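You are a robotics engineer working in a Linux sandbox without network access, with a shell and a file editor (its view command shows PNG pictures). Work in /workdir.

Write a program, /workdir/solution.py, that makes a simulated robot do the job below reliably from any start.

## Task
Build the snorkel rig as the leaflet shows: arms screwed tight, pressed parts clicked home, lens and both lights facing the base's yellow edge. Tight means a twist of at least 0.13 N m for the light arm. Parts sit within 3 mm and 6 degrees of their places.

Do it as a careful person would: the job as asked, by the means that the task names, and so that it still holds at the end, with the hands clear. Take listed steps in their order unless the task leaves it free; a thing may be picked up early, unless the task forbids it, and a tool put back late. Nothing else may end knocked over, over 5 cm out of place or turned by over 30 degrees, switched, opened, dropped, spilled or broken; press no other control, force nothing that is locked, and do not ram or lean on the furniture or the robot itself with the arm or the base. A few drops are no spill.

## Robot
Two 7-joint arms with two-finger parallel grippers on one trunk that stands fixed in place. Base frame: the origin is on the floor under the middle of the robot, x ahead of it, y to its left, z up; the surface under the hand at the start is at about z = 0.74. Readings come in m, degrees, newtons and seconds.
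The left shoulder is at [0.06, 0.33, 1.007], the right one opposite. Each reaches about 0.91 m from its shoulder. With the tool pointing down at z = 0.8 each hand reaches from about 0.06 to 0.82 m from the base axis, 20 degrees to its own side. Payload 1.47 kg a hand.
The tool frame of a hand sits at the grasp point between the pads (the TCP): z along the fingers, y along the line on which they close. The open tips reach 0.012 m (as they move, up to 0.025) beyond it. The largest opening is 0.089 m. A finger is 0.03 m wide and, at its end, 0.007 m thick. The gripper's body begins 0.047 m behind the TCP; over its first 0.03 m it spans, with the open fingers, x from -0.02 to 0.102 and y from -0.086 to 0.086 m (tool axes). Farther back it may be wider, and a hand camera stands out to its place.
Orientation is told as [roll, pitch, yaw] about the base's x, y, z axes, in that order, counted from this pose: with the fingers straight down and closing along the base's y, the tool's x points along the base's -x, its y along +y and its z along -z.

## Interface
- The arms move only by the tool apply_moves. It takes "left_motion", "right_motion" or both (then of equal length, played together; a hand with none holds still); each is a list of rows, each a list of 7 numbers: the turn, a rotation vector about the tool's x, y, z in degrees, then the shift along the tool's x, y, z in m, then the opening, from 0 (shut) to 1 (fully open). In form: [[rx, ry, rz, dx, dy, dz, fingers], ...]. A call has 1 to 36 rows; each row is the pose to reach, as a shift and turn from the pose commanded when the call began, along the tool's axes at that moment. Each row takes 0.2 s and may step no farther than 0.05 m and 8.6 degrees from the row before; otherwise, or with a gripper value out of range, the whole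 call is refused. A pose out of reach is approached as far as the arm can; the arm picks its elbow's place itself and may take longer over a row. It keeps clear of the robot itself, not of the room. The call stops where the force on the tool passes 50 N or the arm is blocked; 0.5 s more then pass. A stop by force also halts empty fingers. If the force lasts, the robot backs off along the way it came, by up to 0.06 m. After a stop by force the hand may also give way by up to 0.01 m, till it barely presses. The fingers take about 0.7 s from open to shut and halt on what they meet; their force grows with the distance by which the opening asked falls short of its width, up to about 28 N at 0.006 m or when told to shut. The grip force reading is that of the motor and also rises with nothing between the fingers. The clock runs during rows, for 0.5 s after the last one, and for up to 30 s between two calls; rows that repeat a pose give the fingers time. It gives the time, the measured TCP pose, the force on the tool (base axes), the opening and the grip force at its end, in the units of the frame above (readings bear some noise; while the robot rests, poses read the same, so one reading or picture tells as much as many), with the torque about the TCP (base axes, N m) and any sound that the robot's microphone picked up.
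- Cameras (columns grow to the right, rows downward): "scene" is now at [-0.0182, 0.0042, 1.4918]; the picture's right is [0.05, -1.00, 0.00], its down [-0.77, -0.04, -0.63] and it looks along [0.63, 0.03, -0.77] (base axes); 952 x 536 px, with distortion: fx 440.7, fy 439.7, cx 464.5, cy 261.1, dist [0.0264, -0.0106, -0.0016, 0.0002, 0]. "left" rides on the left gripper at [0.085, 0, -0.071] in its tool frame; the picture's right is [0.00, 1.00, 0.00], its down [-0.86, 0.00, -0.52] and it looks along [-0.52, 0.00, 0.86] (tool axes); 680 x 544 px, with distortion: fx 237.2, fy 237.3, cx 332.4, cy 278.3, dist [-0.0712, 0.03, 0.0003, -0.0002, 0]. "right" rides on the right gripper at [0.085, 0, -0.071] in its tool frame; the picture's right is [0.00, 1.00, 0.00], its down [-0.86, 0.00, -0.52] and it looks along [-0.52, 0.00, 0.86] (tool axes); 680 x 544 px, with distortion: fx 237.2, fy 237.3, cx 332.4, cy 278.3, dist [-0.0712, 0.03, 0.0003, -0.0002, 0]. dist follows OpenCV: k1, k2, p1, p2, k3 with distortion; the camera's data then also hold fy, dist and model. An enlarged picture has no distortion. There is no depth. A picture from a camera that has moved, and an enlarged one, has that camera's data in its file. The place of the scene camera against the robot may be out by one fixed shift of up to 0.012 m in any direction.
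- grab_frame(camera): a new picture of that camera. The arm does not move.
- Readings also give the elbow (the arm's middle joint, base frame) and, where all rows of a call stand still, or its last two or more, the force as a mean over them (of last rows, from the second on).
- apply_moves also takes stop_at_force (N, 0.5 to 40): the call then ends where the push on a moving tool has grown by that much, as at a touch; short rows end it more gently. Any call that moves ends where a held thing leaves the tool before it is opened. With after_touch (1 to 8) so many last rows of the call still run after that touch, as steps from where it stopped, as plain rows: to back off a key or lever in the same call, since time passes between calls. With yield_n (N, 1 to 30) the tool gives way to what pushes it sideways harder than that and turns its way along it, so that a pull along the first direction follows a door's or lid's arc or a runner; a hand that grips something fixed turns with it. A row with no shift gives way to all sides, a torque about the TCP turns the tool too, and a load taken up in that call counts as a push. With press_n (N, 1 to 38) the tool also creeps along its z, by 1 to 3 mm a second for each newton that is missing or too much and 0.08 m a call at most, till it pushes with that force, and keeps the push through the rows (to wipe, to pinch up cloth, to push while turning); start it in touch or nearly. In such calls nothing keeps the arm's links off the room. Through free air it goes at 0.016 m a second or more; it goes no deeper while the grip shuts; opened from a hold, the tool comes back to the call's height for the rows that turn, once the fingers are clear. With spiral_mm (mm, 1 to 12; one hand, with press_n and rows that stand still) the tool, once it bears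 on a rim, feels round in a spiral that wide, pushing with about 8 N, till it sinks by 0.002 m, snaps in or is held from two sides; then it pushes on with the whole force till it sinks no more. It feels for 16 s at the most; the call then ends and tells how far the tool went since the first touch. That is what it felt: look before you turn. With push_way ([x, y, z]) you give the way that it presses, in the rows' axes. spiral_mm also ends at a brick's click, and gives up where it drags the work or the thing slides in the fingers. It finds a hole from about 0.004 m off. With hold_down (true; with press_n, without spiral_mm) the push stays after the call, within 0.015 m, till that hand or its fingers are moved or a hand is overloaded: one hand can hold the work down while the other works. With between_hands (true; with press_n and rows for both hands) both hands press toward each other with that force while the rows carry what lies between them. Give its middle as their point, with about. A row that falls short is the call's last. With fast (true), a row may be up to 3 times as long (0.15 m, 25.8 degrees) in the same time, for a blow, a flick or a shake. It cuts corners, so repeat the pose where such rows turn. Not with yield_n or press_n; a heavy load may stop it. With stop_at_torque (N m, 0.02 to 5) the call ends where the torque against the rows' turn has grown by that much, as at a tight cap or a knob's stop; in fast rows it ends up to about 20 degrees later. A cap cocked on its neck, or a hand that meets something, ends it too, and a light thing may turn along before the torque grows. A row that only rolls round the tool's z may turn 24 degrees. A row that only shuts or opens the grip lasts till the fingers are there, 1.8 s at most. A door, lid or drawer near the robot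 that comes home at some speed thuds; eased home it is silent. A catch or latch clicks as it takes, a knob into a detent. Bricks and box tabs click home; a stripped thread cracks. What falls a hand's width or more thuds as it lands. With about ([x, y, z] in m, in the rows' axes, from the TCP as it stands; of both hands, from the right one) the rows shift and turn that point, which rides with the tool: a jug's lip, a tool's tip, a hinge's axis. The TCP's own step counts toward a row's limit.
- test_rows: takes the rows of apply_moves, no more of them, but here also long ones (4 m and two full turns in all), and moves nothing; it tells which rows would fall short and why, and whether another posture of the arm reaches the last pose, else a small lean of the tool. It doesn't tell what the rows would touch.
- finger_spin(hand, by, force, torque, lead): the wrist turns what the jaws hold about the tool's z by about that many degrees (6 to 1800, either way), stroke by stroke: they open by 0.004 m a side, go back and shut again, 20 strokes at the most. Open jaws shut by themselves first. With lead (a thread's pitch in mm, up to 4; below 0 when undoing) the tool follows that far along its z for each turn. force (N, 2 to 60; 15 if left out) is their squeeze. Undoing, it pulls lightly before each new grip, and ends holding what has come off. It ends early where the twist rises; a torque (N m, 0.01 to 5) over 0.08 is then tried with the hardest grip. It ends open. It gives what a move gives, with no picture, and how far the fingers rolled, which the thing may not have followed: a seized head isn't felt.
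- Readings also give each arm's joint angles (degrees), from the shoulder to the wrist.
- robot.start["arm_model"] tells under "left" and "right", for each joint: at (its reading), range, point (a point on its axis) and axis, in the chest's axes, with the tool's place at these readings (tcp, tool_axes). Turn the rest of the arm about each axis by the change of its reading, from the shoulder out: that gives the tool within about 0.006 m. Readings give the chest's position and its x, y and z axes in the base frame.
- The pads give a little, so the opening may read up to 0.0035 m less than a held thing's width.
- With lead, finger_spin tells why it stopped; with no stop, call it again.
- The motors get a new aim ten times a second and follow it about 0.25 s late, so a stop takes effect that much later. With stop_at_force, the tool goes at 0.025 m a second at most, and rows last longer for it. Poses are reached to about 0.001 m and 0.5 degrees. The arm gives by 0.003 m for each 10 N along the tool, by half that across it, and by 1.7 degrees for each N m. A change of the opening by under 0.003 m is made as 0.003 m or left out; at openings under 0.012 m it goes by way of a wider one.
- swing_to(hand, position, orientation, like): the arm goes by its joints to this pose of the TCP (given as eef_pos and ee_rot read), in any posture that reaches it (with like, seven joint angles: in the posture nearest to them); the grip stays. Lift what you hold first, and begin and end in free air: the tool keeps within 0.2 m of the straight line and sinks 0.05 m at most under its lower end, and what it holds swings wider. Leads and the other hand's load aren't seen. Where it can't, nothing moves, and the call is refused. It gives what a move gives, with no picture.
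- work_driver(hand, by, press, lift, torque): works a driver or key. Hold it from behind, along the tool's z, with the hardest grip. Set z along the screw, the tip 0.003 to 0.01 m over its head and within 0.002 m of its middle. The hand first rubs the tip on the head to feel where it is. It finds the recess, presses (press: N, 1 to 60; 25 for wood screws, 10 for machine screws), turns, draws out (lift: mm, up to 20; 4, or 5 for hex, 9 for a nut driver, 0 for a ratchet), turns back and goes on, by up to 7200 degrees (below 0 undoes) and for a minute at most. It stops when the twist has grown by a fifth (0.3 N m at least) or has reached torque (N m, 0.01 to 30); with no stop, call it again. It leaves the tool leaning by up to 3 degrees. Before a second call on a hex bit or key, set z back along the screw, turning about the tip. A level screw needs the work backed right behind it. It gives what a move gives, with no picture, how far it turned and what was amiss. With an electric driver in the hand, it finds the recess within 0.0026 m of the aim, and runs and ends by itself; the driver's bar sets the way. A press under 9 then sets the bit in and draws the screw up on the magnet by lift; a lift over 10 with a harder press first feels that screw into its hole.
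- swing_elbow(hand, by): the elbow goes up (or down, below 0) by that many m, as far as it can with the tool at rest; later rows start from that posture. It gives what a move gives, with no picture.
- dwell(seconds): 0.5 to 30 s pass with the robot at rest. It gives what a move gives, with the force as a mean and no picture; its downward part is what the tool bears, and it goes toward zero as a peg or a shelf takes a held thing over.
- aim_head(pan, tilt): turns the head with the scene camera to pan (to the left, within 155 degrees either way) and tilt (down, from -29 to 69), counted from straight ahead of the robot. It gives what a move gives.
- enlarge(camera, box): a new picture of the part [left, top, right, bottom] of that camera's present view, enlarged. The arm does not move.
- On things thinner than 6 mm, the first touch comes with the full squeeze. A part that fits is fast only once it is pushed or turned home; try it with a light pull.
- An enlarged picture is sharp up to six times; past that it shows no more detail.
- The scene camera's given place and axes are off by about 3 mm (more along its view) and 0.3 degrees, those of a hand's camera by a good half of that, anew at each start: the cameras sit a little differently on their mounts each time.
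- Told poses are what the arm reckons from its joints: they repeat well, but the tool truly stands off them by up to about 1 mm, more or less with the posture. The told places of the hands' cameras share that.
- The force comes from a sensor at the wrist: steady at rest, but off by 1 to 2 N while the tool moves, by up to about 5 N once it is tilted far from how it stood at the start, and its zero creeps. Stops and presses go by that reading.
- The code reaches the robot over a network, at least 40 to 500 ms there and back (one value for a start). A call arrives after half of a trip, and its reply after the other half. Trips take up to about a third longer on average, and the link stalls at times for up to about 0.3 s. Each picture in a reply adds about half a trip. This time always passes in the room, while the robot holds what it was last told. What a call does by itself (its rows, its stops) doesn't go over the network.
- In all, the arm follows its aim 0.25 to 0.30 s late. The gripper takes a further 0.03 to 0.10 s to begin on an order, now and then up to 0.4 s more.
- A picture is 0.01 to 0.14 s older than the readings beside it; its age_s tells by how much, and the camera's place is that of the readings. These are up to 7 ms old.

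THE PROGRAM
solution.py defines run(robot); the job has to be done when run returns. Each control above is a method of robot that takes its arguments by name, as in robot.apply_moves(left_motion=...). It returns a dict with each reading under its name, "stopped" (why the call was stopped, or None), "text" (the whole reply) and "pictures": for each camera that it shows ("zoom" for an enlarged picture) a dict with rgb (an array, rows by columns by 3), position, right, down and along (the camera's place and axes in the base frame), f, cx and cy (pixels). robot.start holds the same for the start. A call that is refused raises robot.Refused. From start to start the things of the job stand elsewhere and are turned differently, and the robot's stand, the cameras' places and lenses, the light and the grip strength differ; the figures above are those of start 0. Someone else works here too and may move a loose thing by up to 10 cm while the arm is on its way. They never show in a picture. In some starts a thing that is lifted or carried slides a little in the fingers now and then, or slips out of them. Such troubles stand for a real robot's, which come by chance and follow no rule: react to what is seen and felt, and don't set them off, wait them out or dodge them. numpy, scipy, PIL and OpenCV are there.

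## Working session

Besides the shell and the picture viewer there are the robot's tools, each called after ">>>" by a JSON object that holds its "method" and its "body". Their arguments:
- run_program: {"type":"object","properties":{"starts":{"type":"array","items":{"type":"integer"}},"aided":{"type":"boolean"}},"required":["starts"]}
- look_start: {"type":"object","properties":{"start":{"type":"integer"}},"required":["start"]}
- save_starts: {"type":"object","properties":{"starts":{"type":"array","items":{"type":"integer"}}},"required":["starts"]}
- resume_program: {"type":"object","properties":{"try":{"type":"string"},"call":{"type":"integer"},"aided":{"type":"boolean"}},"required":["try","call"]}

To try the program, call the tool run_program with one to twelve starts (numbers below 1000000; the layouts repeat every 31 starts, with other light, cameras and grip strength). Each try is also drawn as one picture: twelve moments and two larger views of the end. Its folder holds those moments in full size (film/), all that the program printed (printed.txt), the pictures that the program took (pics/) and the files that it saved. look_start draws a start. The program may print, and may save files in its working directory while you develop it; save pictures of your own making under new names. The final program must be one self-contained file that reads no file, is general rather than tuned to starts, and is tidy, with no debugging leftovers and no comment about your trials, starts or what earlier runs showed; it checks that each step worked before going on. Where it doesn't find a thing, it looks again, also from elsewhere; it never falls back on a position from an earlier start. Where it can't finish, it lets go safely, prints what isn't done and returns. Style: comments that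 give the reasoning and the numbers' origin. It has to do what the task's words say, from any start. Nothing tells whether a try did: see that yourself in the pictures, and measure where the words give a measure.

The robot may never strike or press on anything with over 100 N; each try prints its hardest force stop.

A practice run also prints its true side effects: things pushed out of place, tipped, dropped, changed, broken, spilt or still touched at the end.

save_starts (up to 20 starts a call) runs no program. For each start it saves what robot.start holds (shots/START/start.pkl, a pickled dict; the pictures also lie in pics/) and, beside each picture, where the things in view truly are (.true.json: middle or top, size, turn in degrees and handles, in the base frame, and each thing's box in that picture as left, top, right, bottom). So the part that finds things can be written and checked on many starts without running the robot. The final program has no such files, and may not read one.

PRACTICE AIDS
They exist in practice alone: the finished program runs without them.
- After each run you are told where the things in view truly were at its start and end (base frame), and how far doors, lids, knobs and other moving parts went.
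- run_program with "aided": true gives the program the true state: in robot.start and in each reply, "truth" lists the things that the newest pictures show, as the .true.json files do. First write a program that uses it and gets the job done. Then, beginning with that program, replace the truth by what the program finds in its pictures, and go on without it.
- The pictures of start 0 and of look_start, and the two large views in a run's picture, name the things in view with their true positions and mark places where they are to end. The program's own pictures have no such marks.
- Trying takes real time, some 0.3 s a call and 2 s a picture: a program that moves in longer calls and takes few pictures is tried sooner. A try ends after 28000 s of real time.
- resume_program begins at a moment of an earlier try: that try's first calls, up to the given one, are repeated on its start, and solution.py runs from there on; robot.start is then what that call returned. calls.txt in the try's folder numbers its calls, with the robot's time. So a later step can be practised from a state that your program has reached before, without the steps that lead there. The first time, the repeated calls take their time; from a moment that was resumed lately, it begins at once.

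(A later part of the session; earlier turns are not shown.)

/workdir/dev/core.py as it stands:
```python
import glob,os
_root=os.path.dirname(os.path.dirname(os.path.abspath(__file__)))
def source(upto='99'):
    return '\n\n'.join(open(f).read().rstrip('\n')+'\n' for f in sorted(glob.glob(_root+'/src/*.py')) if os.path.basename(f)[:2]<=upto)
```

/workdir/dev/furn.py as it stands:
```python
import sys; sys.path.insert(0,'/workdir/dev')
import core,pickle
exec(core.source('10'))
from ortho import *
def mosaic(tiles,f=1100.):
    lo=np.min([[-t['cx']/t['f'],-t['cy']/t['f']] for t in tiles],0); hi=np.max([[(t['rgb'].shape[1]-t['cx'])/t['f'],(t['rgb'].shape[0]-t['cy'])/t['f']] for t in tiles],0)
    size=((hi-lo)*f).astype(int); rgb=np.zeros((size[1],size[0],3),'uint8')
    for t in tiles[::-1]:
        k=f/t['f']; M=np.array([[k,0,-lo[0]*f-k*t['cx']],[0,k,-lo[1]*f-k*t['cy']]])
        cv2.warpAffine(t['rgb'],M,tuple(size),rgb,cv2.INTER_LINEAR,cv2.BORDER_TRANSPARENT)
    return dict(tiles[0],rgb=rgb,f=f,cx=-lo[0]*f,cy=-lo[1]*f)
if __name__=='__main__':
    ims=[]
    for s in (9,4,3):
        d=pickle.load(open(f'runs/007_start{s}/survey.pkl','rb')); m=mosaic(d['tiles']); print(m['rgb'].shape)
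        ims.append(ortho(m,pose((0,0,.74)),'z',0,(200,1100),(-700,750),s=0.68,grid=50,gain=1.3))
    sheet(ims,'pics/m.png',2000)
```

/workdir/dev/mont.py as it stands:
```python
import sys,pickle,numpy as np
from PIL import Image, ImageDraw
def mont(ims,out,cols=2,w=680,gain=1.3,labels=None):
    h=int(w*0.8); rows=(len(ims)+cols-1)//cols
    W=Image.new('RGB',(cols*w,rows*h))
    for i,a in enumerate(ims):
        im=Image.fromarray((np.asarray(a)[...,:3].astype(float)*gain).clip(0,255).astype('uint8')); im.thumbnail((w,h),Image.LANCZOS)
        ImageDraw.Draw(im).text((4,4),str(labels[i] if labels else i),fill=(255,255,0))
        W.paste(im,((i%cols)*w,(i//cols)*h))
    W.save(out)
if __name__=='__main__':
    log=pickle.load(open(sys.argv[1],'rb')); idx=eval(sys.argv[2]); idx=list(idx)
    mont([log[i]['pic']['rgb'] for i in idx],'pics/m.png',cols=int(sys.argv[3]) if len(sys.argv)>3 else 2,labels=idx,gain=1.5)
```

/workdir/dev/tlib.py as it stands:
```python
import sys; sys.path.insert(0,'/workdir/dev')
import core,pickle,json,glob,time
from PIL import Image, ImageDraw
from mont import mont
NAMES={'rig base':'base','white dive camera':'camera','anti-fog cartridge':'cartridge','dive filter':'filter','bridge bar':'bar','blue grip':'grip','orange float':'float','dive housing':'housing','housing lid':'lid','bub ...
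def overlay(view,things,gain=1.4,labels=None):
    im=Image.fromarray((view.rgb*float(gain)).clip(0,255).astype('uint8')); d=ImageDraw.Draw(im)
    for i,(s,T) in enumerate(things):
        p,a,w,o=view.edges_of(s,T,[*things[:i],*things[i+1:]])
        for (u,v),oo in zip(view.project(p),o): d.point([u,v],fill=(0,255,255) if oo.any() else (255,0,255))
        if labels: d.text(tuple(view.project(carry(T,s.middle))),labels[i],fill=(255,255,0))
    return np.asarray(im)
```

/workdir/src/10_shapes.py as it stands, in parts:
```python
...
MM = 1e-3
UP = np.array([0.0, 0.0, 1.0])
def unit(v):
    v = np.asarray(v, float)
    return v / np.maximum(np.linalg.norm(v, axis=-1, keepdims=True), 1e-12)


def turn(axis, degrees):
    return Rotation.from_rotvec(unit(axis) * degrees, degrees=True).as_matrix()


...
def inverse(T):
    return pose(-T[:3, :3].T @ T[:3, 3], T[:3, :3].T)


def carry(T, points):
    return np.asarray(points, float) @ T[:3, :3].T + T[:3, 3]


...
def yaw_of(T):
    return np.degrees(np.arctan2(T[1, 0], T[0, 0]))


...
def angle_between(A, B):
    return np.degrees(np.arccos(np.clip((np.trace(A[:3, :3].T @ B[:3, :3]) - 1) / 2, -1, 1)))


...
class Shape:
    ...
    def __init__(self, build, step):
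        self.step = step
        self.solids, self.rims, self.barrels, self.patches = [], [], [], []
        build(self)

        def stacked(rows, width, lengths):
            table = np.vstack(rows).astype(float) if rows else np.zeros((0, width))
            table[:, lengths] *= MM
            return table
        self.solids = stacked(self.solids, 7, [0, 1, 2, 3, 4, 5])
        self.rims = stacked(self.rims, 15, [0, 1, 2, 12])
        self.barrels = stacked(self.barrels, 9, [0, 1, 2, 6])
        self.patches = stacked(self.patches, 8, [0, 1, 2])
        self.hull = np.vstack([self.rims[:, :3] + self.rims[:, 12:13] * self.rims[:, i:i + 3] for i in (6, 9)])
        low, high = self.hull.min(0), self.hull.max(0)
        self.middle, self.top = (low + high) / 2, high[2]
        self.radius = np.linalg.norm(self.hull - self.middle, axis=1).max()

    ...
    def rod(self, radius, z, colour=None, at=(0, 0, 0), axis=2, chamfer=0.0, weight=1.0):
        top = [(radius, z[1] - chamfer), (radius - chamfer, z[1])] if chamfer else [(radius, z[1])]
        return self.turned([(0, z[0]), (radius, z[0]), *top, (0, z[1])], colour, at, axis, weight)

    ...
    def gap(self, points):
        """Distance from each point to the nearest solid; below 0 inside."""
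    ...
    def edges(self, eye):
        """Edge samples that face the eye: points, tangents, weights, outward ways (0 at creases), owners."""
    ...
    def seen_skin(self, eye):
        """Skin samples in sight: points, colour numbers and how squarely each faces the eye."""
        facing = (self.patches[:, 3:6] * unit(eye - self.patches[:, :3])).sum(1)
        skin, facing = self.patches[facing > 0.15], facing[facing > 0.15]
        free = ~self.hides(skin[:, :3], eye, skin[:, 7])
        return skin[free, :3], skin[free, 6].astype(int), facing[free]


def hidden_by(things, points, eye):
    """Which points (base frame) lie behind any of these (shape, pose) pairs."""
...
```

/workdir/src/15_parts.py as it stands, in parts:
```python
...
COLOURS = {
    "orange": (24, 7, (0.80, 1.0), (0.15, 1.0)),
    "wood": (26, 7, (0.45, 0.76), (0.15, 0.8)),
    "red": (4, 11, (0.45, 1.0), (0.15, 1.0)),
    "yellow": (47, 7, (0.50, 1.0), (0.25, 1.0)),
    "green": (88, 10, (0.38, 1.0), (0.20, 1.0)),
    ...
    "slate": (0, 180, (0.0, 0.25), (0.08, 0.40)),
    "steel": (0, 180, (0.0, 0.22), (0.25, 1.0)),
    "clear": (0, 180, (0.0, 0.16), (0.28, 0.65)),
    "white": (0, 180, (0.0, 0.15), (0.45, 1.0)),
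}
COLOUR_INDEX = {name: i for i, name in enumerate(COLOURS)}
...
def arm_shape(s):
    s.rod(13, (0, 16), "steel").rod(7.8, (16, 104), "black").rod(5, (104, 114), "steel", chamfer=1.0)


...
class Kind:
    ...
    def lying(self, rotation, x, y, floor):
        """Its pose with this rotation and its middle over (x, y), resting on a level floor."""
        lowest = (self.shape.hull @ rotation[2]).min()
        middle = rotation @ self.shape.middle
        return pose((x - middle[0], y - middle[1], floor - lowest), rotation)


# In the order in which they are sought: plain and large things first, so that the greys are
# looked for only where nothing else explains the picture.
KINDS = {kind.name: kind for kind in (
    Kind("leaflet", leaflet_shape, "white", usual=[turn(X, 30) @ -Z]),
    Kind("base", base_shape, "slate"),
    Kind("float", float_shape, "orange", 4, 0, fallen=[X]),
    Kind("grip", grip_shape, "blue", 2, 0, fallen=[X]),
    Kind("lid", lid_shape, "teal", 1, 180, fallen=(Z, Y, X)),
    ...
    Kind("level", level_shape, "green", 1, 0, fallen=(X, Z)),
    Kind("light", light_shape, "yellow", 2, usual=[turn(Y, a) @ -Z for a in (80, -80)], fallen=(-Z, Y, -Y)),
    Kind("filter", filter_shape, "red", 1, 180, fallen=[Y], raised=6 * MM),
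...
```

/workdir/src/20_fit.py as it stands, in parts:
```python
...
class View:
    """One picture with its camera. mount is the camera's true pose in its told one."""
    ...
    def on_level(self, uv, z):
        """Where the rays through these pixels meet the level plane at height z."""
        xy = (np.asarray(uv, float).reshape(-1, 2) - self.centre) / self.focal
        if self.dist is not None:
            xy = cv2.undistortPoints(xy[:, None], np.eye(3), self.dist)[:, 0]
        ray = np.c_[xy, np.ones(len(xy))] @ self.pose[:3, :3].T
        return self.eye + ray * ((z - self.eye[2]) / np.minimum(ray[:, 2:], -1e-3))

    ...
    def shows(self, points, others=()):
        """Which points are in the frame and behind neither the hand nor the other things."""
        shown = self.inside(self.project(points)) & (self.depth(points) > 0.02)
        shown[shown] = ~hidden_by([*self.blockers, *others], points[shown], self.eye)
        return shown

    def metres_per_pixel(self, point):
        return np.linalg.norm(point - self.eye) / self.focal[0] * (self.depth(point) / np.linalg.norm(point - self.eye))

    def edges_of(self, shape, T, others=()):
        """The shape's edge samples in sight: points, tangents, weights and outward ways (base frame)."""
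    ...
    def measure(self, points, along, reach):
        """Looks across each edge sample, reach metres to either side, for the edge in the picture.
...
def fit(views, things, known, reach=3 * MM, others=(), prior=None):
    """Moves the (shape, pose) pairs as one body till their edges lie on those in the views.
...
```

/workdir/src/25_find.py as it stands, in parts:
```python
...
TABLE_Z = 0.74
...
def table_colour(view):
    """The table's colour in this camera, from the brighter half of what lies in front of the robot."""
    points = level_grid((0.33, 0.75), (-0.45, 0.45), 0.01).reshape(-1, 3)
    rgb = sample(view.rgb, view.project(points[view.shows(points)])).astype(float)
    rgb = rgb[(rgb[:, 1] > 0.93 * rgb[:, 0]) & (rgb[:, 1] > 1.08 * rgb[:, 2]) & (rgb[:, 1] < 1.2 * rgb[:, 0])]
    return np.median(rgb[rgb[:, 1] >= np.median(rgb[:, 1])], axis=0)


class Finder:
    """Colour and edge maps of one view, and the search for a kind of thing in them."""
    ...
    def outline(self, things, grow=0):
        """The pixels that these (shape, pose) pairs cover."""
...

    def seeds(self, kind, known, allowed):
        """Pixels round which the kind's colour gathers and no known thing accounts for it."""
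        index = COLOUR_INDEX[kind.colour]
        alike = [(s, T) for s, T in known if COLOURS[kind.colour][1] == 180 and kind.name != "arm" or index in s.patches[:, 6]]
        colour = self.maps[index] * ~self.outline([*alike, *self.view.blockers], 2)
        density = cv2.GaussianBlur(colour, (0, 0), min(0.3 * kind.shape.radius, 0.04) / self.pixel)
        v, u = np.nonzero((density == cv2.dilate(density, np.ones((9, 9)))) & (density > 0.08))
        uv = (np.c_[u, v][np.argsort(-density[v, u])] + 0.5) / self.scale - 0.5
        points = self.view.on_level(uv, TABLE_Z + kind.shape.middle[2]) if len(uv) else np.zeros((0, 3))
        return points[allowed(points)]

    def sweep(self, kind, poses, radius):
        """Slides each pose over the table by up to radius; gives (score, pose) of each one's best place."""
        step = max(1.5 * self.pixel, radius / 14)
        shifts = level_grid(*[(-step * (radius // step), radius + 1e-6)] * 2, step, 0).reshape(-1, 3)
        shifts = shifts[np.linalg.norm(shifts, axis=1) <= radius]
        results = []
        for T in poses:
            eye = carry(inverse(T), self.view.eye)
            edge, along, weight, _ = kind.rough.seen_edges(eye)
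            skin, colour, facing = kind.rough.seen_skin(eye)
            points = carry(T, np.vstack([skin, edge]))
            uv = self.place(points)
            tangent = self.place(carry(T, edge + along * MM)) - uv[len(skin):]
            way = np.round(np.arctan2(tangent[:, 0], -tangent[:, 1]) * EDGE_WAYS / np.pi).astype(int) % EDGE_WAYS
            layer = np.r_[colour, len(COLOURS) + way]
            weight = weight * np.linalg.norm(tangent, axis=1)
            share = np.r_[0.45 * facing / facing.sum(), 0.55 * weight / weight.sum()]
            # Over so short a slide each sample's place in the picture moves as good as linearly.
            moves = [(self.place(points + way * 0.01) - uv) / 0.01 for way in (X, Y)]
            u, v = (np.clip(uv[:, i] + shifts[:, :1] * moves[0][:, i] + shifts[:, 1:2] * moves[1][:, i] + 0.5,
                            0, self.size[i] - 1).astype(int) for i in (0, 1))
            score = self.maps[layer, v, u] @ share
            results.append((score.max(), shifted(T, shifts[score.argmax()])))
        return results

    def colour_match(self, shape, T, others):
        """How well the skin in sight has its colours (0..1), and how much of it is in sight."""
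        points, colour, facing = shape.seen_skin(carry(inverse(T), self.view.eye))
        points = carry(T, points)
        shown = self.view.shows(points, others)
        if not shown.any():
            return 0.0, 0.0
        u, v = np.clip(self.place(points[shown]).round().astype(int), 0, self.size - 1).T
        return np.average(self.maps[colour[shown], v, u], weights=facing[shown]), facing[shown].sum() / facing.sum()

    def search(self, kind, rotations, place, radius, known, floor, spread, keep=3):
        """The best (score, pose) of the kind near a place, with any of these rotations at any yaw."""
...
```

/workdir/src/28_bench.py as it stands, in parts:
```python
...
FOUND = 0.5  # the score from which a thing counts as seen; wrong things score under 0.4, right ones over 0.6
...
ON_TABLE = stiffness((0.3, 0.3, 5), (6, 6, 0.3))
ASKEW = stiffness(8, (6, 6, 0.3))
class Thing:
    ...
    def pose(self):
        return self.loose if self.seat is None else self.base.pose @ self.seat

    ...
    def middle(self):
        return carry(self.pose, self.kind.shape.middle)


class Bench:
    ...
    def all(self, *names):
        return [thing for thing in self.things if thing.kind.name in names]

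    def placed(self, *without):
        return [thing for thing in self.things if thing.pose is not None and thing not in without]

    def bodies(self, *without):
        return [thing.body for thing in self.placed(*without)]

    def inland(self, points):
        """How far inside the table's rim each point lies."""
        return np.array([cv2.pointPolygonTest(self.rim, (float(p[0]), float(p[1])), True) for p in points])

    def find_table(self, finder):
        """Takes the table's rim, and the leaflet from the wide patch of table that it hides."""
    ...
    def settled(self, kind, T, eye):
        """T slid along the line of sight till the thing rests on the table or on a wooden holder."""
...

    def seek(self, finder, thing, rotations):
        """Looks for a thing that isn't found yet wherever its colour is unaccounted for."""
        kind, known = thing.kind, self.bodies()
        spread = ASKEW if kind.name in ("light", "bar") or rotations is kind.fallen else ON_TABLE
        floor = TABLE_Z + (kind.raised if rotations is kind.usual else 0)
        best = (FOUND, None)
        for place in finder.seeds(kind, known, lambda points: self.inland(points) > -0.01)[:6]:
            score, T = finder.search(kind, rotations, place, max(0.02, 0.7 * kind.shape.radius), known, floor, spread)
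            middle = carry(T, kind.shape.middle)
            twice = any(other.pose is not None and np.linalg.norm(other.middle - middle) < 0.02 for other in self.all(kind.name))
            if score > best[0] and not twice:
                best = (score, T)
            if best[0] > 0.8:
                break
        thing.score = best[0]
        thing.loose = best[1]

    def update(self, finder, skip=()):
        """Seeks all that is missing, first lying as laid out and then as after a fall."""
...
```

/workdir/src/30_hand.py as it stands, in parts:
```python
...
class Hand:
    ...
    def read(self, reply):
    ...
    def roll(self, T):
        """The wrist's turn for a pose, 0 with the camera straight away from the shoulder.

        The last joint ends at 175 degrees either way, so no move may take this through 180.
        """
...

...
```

View /workdir/pics/m.png

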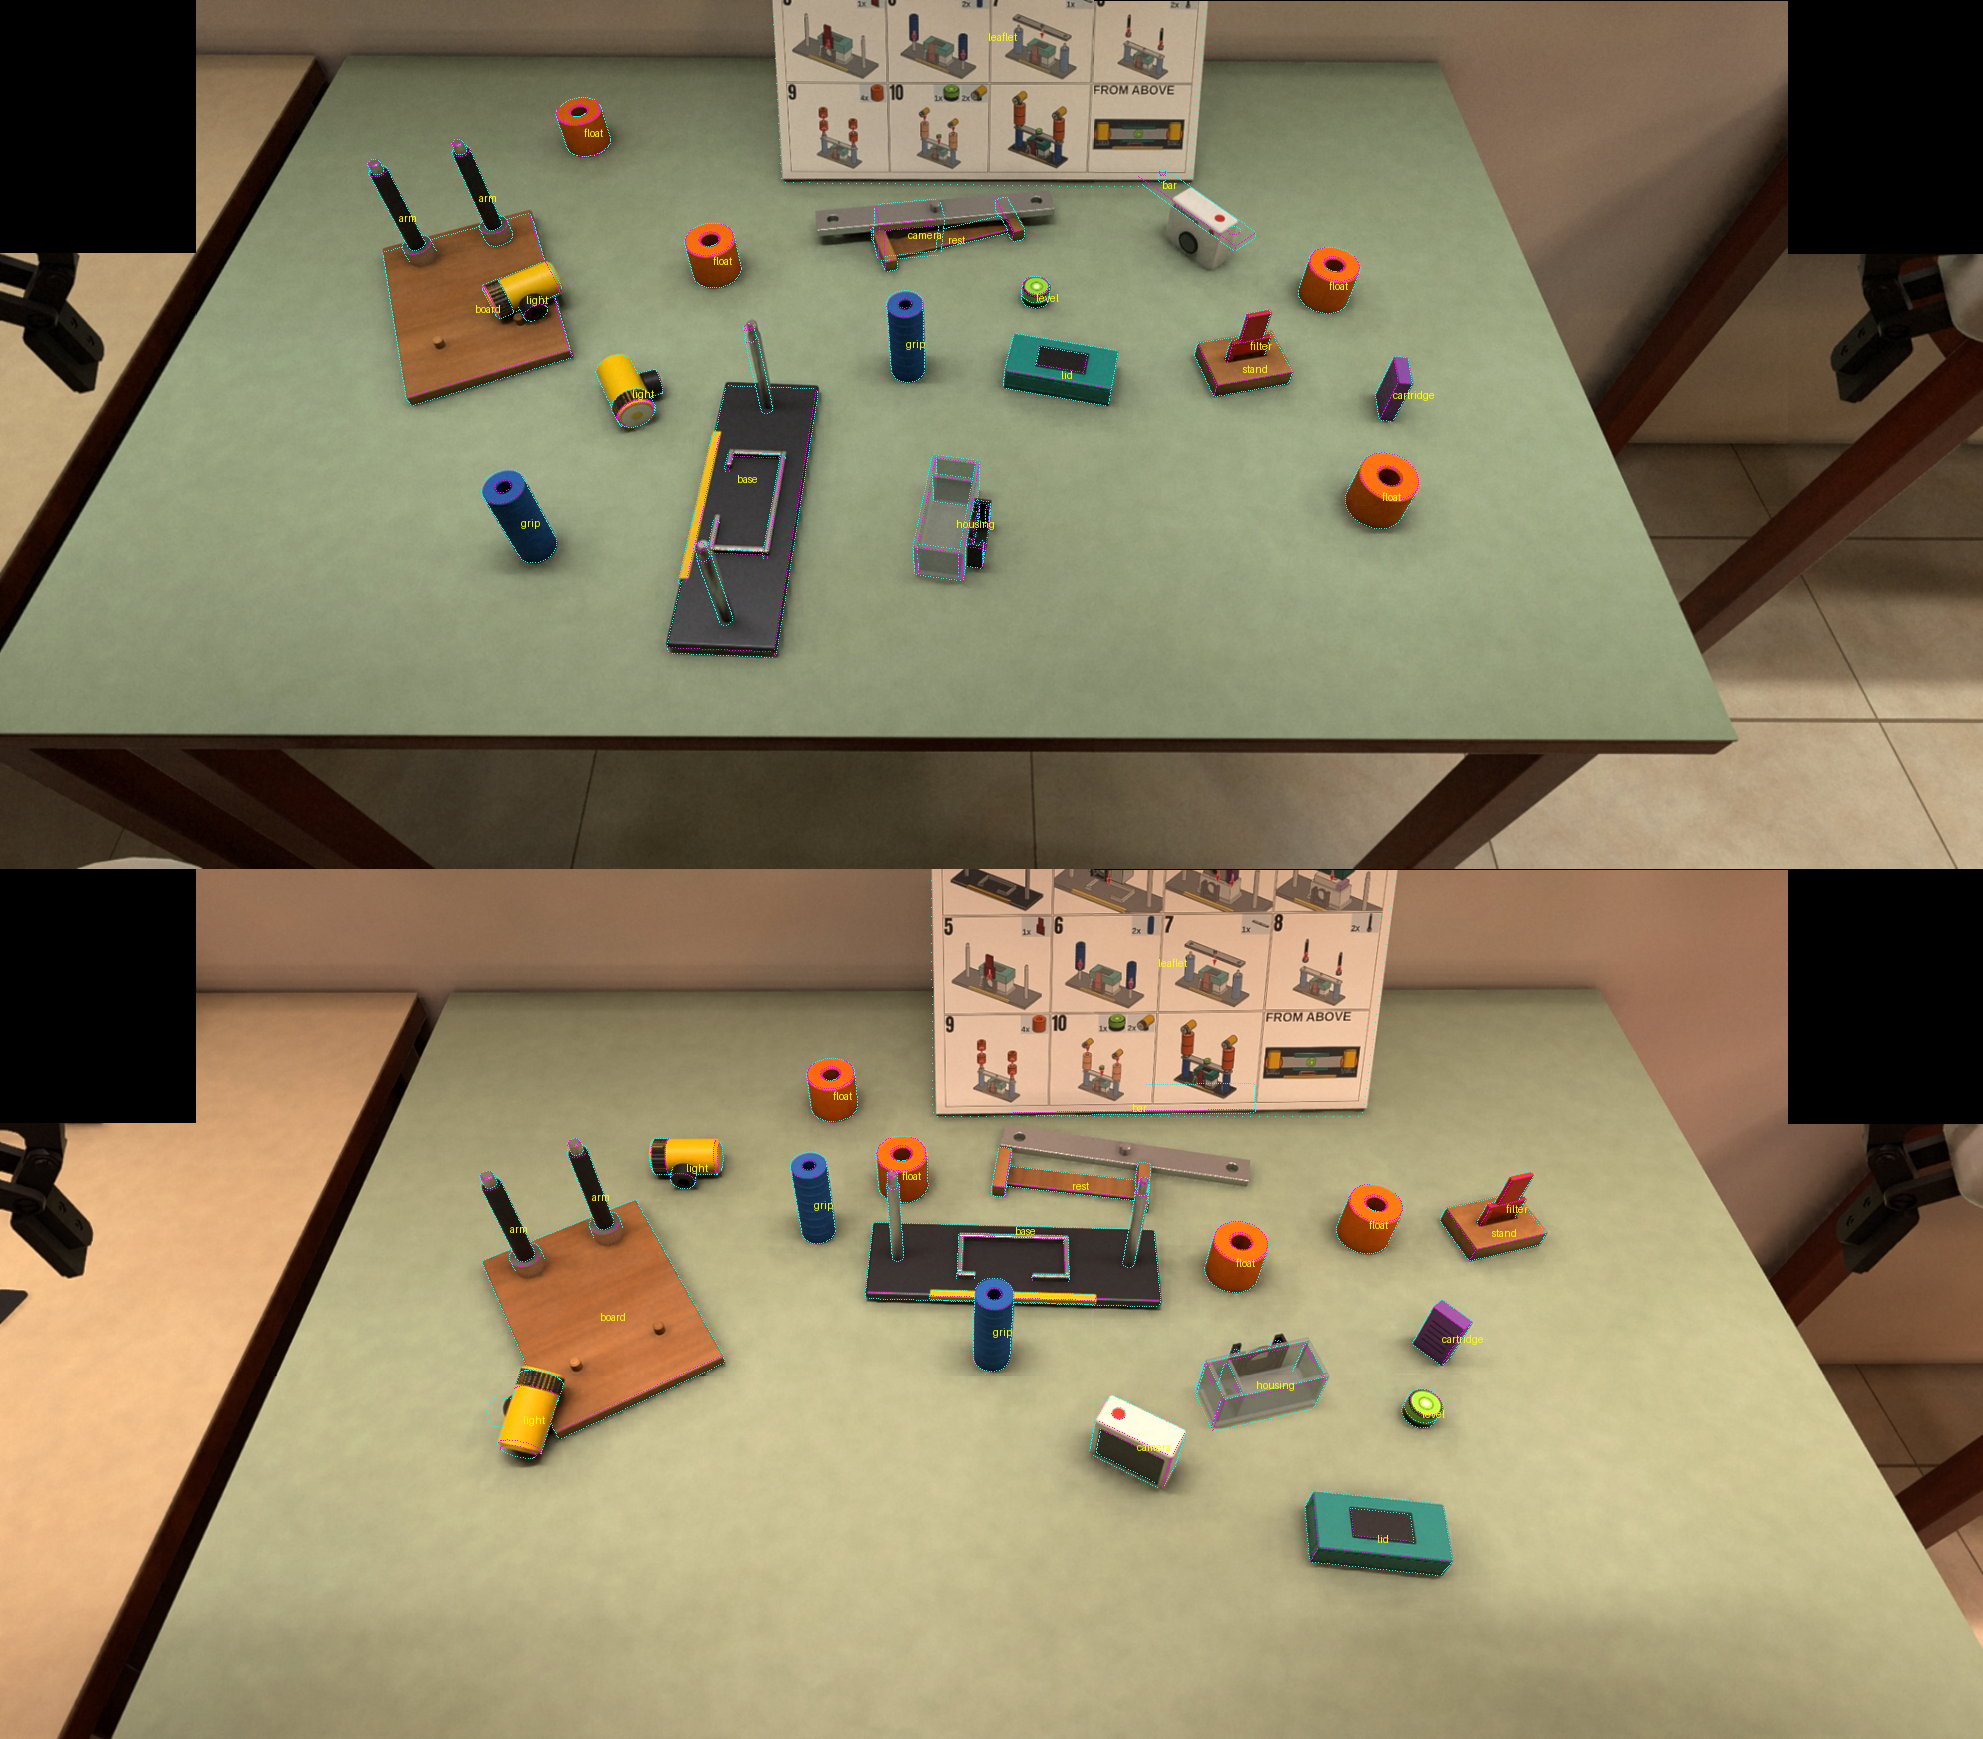

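```bash
cd /workdir && cat > dev/t_dbg.py <<'E'
exec(open('/workdir/dev/tlib.py').read()); exec(core.source('28'))
from furn import mosaic
for s,name in ((4,'bar'),(7,'bar'),(9,'arm'),(15,'arm')):
    d=pickle.load(open(f'runs/007_start{s}/survey.pkl','rb')); v=View(mosaic(d['tiles']))
    f=Finder(v,table_colour(v),np.array([.6,0,.74])); b=Bench(); b.find_table(f); b.update(f,skip=b.all('bar','arm','camera','housing'))
    k=KINDS[name]; print(s,[(t['centre'],t['yaw'],t['tilt']) for t in d['truth'] if NAMES.get(t['name'])==name][:1])
    for p in f.seeds(k,b.bodies(),lambda p:b.inland(p)>-.01)[:9]:
        sc,T=f.search(k,k.usual,p,.7*k.shape.radius,b.bodies(),.74+k.raised,ASKEW if name=='bar' else ON_TABLE); print('  ',p.round(3),round(sc,2),carry(T,k.shape.middle).round(3),round(yaw_of(T)),np.round(f.colour_match(k.rough,T,b.bodies()),2))
E
python3 dev/t_dbg.py
```

```text
4 [([0.723, -0.153, 0.748], -102.0, 0)]
   [ 0.456 -0.236  0.748] 0.37 [ 0.438 -0.203  0.748] 111 [0.75 1.  ]
   [ 0.721 -0.121  0.748] 0.43 [ 0.774 -0.076  0.749] 50 [0.73 0.67]
7 [([0.726, 0.045, 0.762], -88.0, 0)]
   [ 0.455 -0.103  0.748] 0.33 [ 0.441 -0.094  0.748] 148 [0.63 1.  ]
   [0.302 0.482 0.748] 0.27 [0.307 0.469 0.748] 73 [0.62 1.  ]
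   [0.753 0.021 0.748] 0.24 [ 0.81  -0.026  0.748] 127 [0.58 0.31]
   [0.75  0.078 0.748] 0.4 [0.803 0.036 0.749] 62 [0.68 0.51]
9 [([0.724, 0.343, 0.809], -94.0, 0)]
   [ 0.565 -0.234  0.797] 0.36 [ 0.575 -0.232  0.809] 0 [0.56 0.99]
   [ 0.508 -0.223  0.797] 0.41 [ 0.487 -0.193  0.809] 0 [0.63 1.  ]
   [ 0.384 -0.69   0.797] 0.56 [ 0.389 -0.695  0.809] 0 [0.71 0.79]
   [ 0.453 -0.689  0.797] 0.26 [ 0.435 -0.675  0.809] 0 [0.35 1.  ]
   [ 0.406 -0.2    0.797] 0.41 [ 0.417 -0.22   0.809] 0 [0.64 1.  ]
   [ 0.44  -0.364  0.797] 0.35 [ 0.426 -0.359  0.809] 0 [0.54 1.  ]
   [0.373 0.126 0.797] 0.31 [0.379 0.126 0.809] 0 [0.34 0.99]
   [ 0.52  -0.45   0.797] 0.35 [ 0.499 -0.427  0.809] 0 [0.37 1.  ]
   [0.741 0.285 0.797] 0.82 [0.728 0.28  0.809] 0 [0.81 1.  ]
15 [([0.723, 0.294, 0.809], -91.0, 0)]
   [ 0.535 -0.166  0.797] 0.39 [ 0.535 -0.18   0.809] 0 [0.57 1.  ]
   [ 0.38  -0.735  0.797] 0.34 [ 0.375 -0.728  0.809] 0 [0.56 0.43]
   [ 0.542 -0.016  0.797] 0.41 [0.537 0.018 0.809] 0 [0.51 1.  ]
   [ 0.54  -0.09   0.797] 0.4 [ 0.514 -0.064  0.809] 0 [0.54 0.9 ]
   [ 0.46  -0.725  0.797] 0.25 [ 0.441 -0.728  0.809] 0 [0.35 0.76]
   [ 0.394 -0.041  0.797] 0.3 [ 0.398 -0.041  0.809] 0 [0.34 1.  ]
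   [ 0.611 -0.292  0.797] 0.29 [ 0.581 -0.294  0.809] 0 [0.43 1.  ]
   [0.738 0.233 0.797] 0.81 [0.724 0.229 0.809] 0 [0.81 1.  ]
   [0.735 0.304 0.797] 0.8 [0.725 0.299 0.809] 0 [0.79 1.  ]
```

```bash
cd /workdir && python3 - <<'E'
import re
p='src/25_find.py'; s=open(p).read()
a=s.index('    def seeds(self'); b=s.index('    def sweep(self')
s=s[:a]+'''    def rivals(self, kind, known):
        """The pixels of known things that could be taken for this kind."""
        index, grey = COLOUR_INDEX[kind.colour], COLOURS[kind.colour][1] == 180
        alike = [(shape, T) for shape, T in known if index in shape.colours or shape.top > 0.2
                 or grey and COLOUR_INDEX["wood"] not in shape.colours]
        return self.outline([*alike, *self.view.blockers])

    def seeds(self, kind, rivals, rim):
        """Places on the table round which the kind's colour gathers, the likeliest first."""
        top = np.zeros(self.size[::-1], np.uint8)
        border = np.vstack([np.linspace(a, b, 40) for a, b in zip(rim, np.roll(rim, 1, 0))])
        cv2.fillConvexPoly(top, cv2.convexHull(np.clip(self.place(np.c_[border, np.full(len(border), TABLE_Z)]), -3000, 3000).astype(np.int32)), 1)
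        colour = self.maps[COLOUR_INDEX[kind.colour]] * cv2.erode(top * ~rivals, np.ones((5, 5)))
        density = cv2.GaussianBlur(colour, (0, 0), min(0.3 * kind.shape.radius, 0.04) / self.pixel)
        v, u = np.nonzero((density == cv2.dilate(density, np.ones((15, 15)))) & (density > 0.08))
        uv = (np.c_[u, v][np.argsort(-density[v, u])] + 0.5) / self.scale - 0.5
        return self.view.on_level(uv, TABLE_Z + kind.shape.middle[2]) if len(uv) else []

'''+s[b:]
s=s.replace('''    def sweep(self, kind, poses, radius):
        """Slides each pose over the table by up to radius; gives (score, pose) of each one's best place."""
        step = max(1.5 * self.pixel, radius / 14)''','''    def sweep(self, kind, poses, radius, rivals=False):
        """Slides each pose over the table by up to radius; gives (score, pose) of each one's best place."""
        maps = np.where(rivals, np.minimum(self.maps, 0.35), self.maps)
        step = max(1.5 * self.pixel, radius / 16)''').replace("score = self.maps[layer, v, u] @ share","score = maps[layer, v, u] @ share")
a=s.index('    def colour_match(self')
s=s[:a]+'''    def colours_at(self, points, colours):
        u, v = np.clip(self.place(points).round().astype(int), 0, self.size - 1).T
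        return self.maps[colours, v, u]

    def score(self, kind, T, known):
        """How well the picture bears out the kind at this pose (0..1), and how much of it is in sight."""
        skin, colour, facing = kind.rough.seen_skin(carry(inverse(T), self.view.eye))
        skin = carry(T, skin)
        shown = self.view.shows(skin, known)
        points, along, weight, out = self.view.edges_of(kind.shape, T, known)
        if not shown.any() or len(points) < 6:
            return 0.0, 0.0
        filled = np.average(self.colours_at(skin[shown], colour[shown]), weights=facing[shown])
        tolerance = max(0.8 * MM, 1.5 * self.view.metres_per_pixel(points[0]))
        _, miss, clear = self.view.measure(points, along, 1.5 * tolerance)
        met = np.average((clear > 0) * np.exp(-(miss / tolerance) ** 2), weights=weight)
        # A wrong guess inside a larger patch gives itself away by the colour that runs on past its outline.
        beyond = (points + 2.5 * self.pixel * out)[out.any(1)]
        free = ~hidden_by([(kind.shape, T), *known], beyond + 0.2 * unit(beyond - self.view.eye), self.view.eye)
        spill = self.colours_at(beyond[free], COLOUR_INDEX[kind.colour]).sum() / max(len(beyond), 1)
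        return np.sqrt(met * filled) * (1 - spill), facing[shown].sum() / facing.sum()

    def search(self, kind, poses, radius, known, spread, rivals=False, keep=3):
        """The few most different good poses near these, each fitted to the edges."""
        picks = []
        for _, T in sorted(self.sweep(kind, poses, radius, rivals), key=lambda result: -result[0]):
            if len(picks) < keep and all(angle_between(T, other) > 20 for other in picks):
                picks.append(T)
        return [fit([self.view], [(kind.shape, T)], spread, 5 * MM, known)[0] for T in picks]
'''
open(p,'w').write(s)
p='src/10_shapes.py'; s=open(p).read()
s=s.replace("        self.hull = np","        self.colours = set(self.patches[:, 6])\n        self.hull = np")
open(p,'w').write(s)
p='src/15_parts.py'; s=open(p).read()
s=s.replace('''        return pose((x - middle[0], y - middle[1], floor - lowest), rotation)
''','''        return pose((x - middle[0], y - middle[1], floor - lowest), rotation)

    def all_yaws(self, rotations, place, floor):
        """Poses at a place for these rotations, in steps of yaw that move its ends by some 5 mm."""
        step = np.clip(np.degrees(5 * MM / self.shape.radius), 3, 10)
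        return [self.lying(turn(UP, yaw) @ R, *place[:2], floor) for R in rotations
                for yaw in np.arange(0, max(self.period, 1) if abs(R[2, 2]) > 0.999 else 360, step)]
''')
s=s.replace("for a in (80, -80)]","for a in (55, 80, 105, -55, -80, -105)]")
s=s.replace('s.rod(13, (0, 16), "steel")','s.rod(13, (0, 16))')
s=s.replace('"steel": (0, 180, (0.0, 0.22), (0.25, 1.0))','"steel": (0, 180, (0.0, 0.24), (0.2, 1.0))').replace('"white": (0, 180, (0.0, 0.15), (0.45, 1.0))','"white": (0, 180, (0.0, 0.17), (0.36, 1.0))')
open(p,'w').write(s)
p='src/28_bench.py'; s=open(p).read()
a=s.index('    def seek(self')
s=s[:a]+'''    def clashes(self, kind, T):
        """Whether the kind at this pose would sit deep inside something else that is known."""
        points = carry(T, kind.rough.patches[:, :3])
        return any(thing.kind.colour != "wood" and (thing.kind.shape.gap(carry(inverse(thing.pose), points)) < 0).mean() > 0.04
                   or thing.kind is kind and np.linalg.norm(thing.middle - carry(T, kind.shape.middle)) < 0.02
                   for thing in self.placed())

    def update(self, finder, skip=()):
        """Seeks all that is missing. The surest finds are taken first, as they explain rival patches away."""
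        missing = lambda: [thing for kind in KINDS for thing in self.all(kind)
                           if thing.pose is None and thing not in skip and kind != "leaflet"]
        new, tried = missing(), {}
        for least, fallen in ((0.7, False), (0.6, False), (0.6, True), (FOUND, True)):
            for thing in missing():
                kind, known = thing.kind, self.bodies()
                rivals = finder.rivals(kind, known)
                ways = [(kind.usual, kind.raised, ASKEW if kind.name in ("light", "bar") else ON_TABLE)]
                ways += [(kind.fallen, 0.0, ASKEW)] * bool(fallen and kind.fallen)
                best = (least, None)
                for place, (rotations, raised, spread) in itertools.product(finder.seeds(kind, rivals, self.rim)[:5], ways):
                    key = (kind.name, len(rotations), raised, *np.round(place[:2] / 0.01))
                    if key not in tried:
                        poses = kind.all_yaws(rotations, place, TABLE_Z + raised)
                        tried[key] = finder.search(kind, poses, max(0.02, 0.6 * kind.shape.radius), known, spread, rivals)
                    for T in tried[key]:
                        score, in_sight = finder.score(kind, T, known)
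                        if score * min(1.0, in_sight / 0.5) > best[0] and not self.clashes(kind, T):
                            best = (score * min(1.0, in_sight / 0.5), T)
                    if best[0] > 0.8:
                        break
                thing.score, thing.loose = best
        for thing in new:
            if thing.loose is not None:
                thing.loose = self.settled(thing.kind, thing.loose, finder.view.eye)
'''
open(p,'w').write(s)
E
python3 dev/t_survey.py runs/007_start{0,3,4,9,15,7}/survey.pkl
```

```text
runs/007_start0/survey.pkl 0.5 13.4 base:0.75 filter:0.73 stand:0.78 camera:0.68 housing:0.67
    med [ 9.3 -4.6  0.1] bar:[ 5.  3. -5.],4,-3 housing:[-4. -0.  0.],-0,0 arm:[-0.  4. -0.],0,0
runs/007_start3/survey.pkl 0.4 16.7 base:0.61 light:0.72 filter:0.71 board:0.76 rest:0.71 camera:0.74 housing:0.75
    med [ 2.1 -1.9  0. ] base:[-8.  0. -0.],-1,0 bar:[1. 2. 1.],-0,4 float:[ 8.  5. -0.],0,0 arm:[ 6.  6. -0.],0,0 light:[-6. -1.  9.],0,-38
runs/007_start4/survey.pkl 0.4 13.3 base:0.77 light:0.69 filter:0.75 camera:0.72 housing:0.65
    med [-6.6 -1.3  0. ] light:[-9.  2.  0.],0,-2
runs/007_start9/survey.pkl 0.4 8.2 filter:0.74 stand:0.78 rest:0.77 camera:0.76 housing:0.78
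    med [7.8 4.4 0.1] 
runs/007_start15/survey.pkl 0.5 6.9 filter:0.75 stand:0.77 rest:0.50 camera:0.71
    med [1.9 1.3 0. ] bar:[ 12.   1. -11.],2,4 float:[ 5. -3.  0.],0,0 level:[ 1. -5.  0.],0,0 light:[-3.  3. -1.],0,7
runs/007_start7/survey.pkl 0.5 9.1 float:0.78 filter:0.71 rest:0.50 camera:0.76 housing:0.77
    med [13.4  3.6  0. ] bar:[ 12.   4. -12.],1,4 light:[-3. -1.  2.],0,6
```

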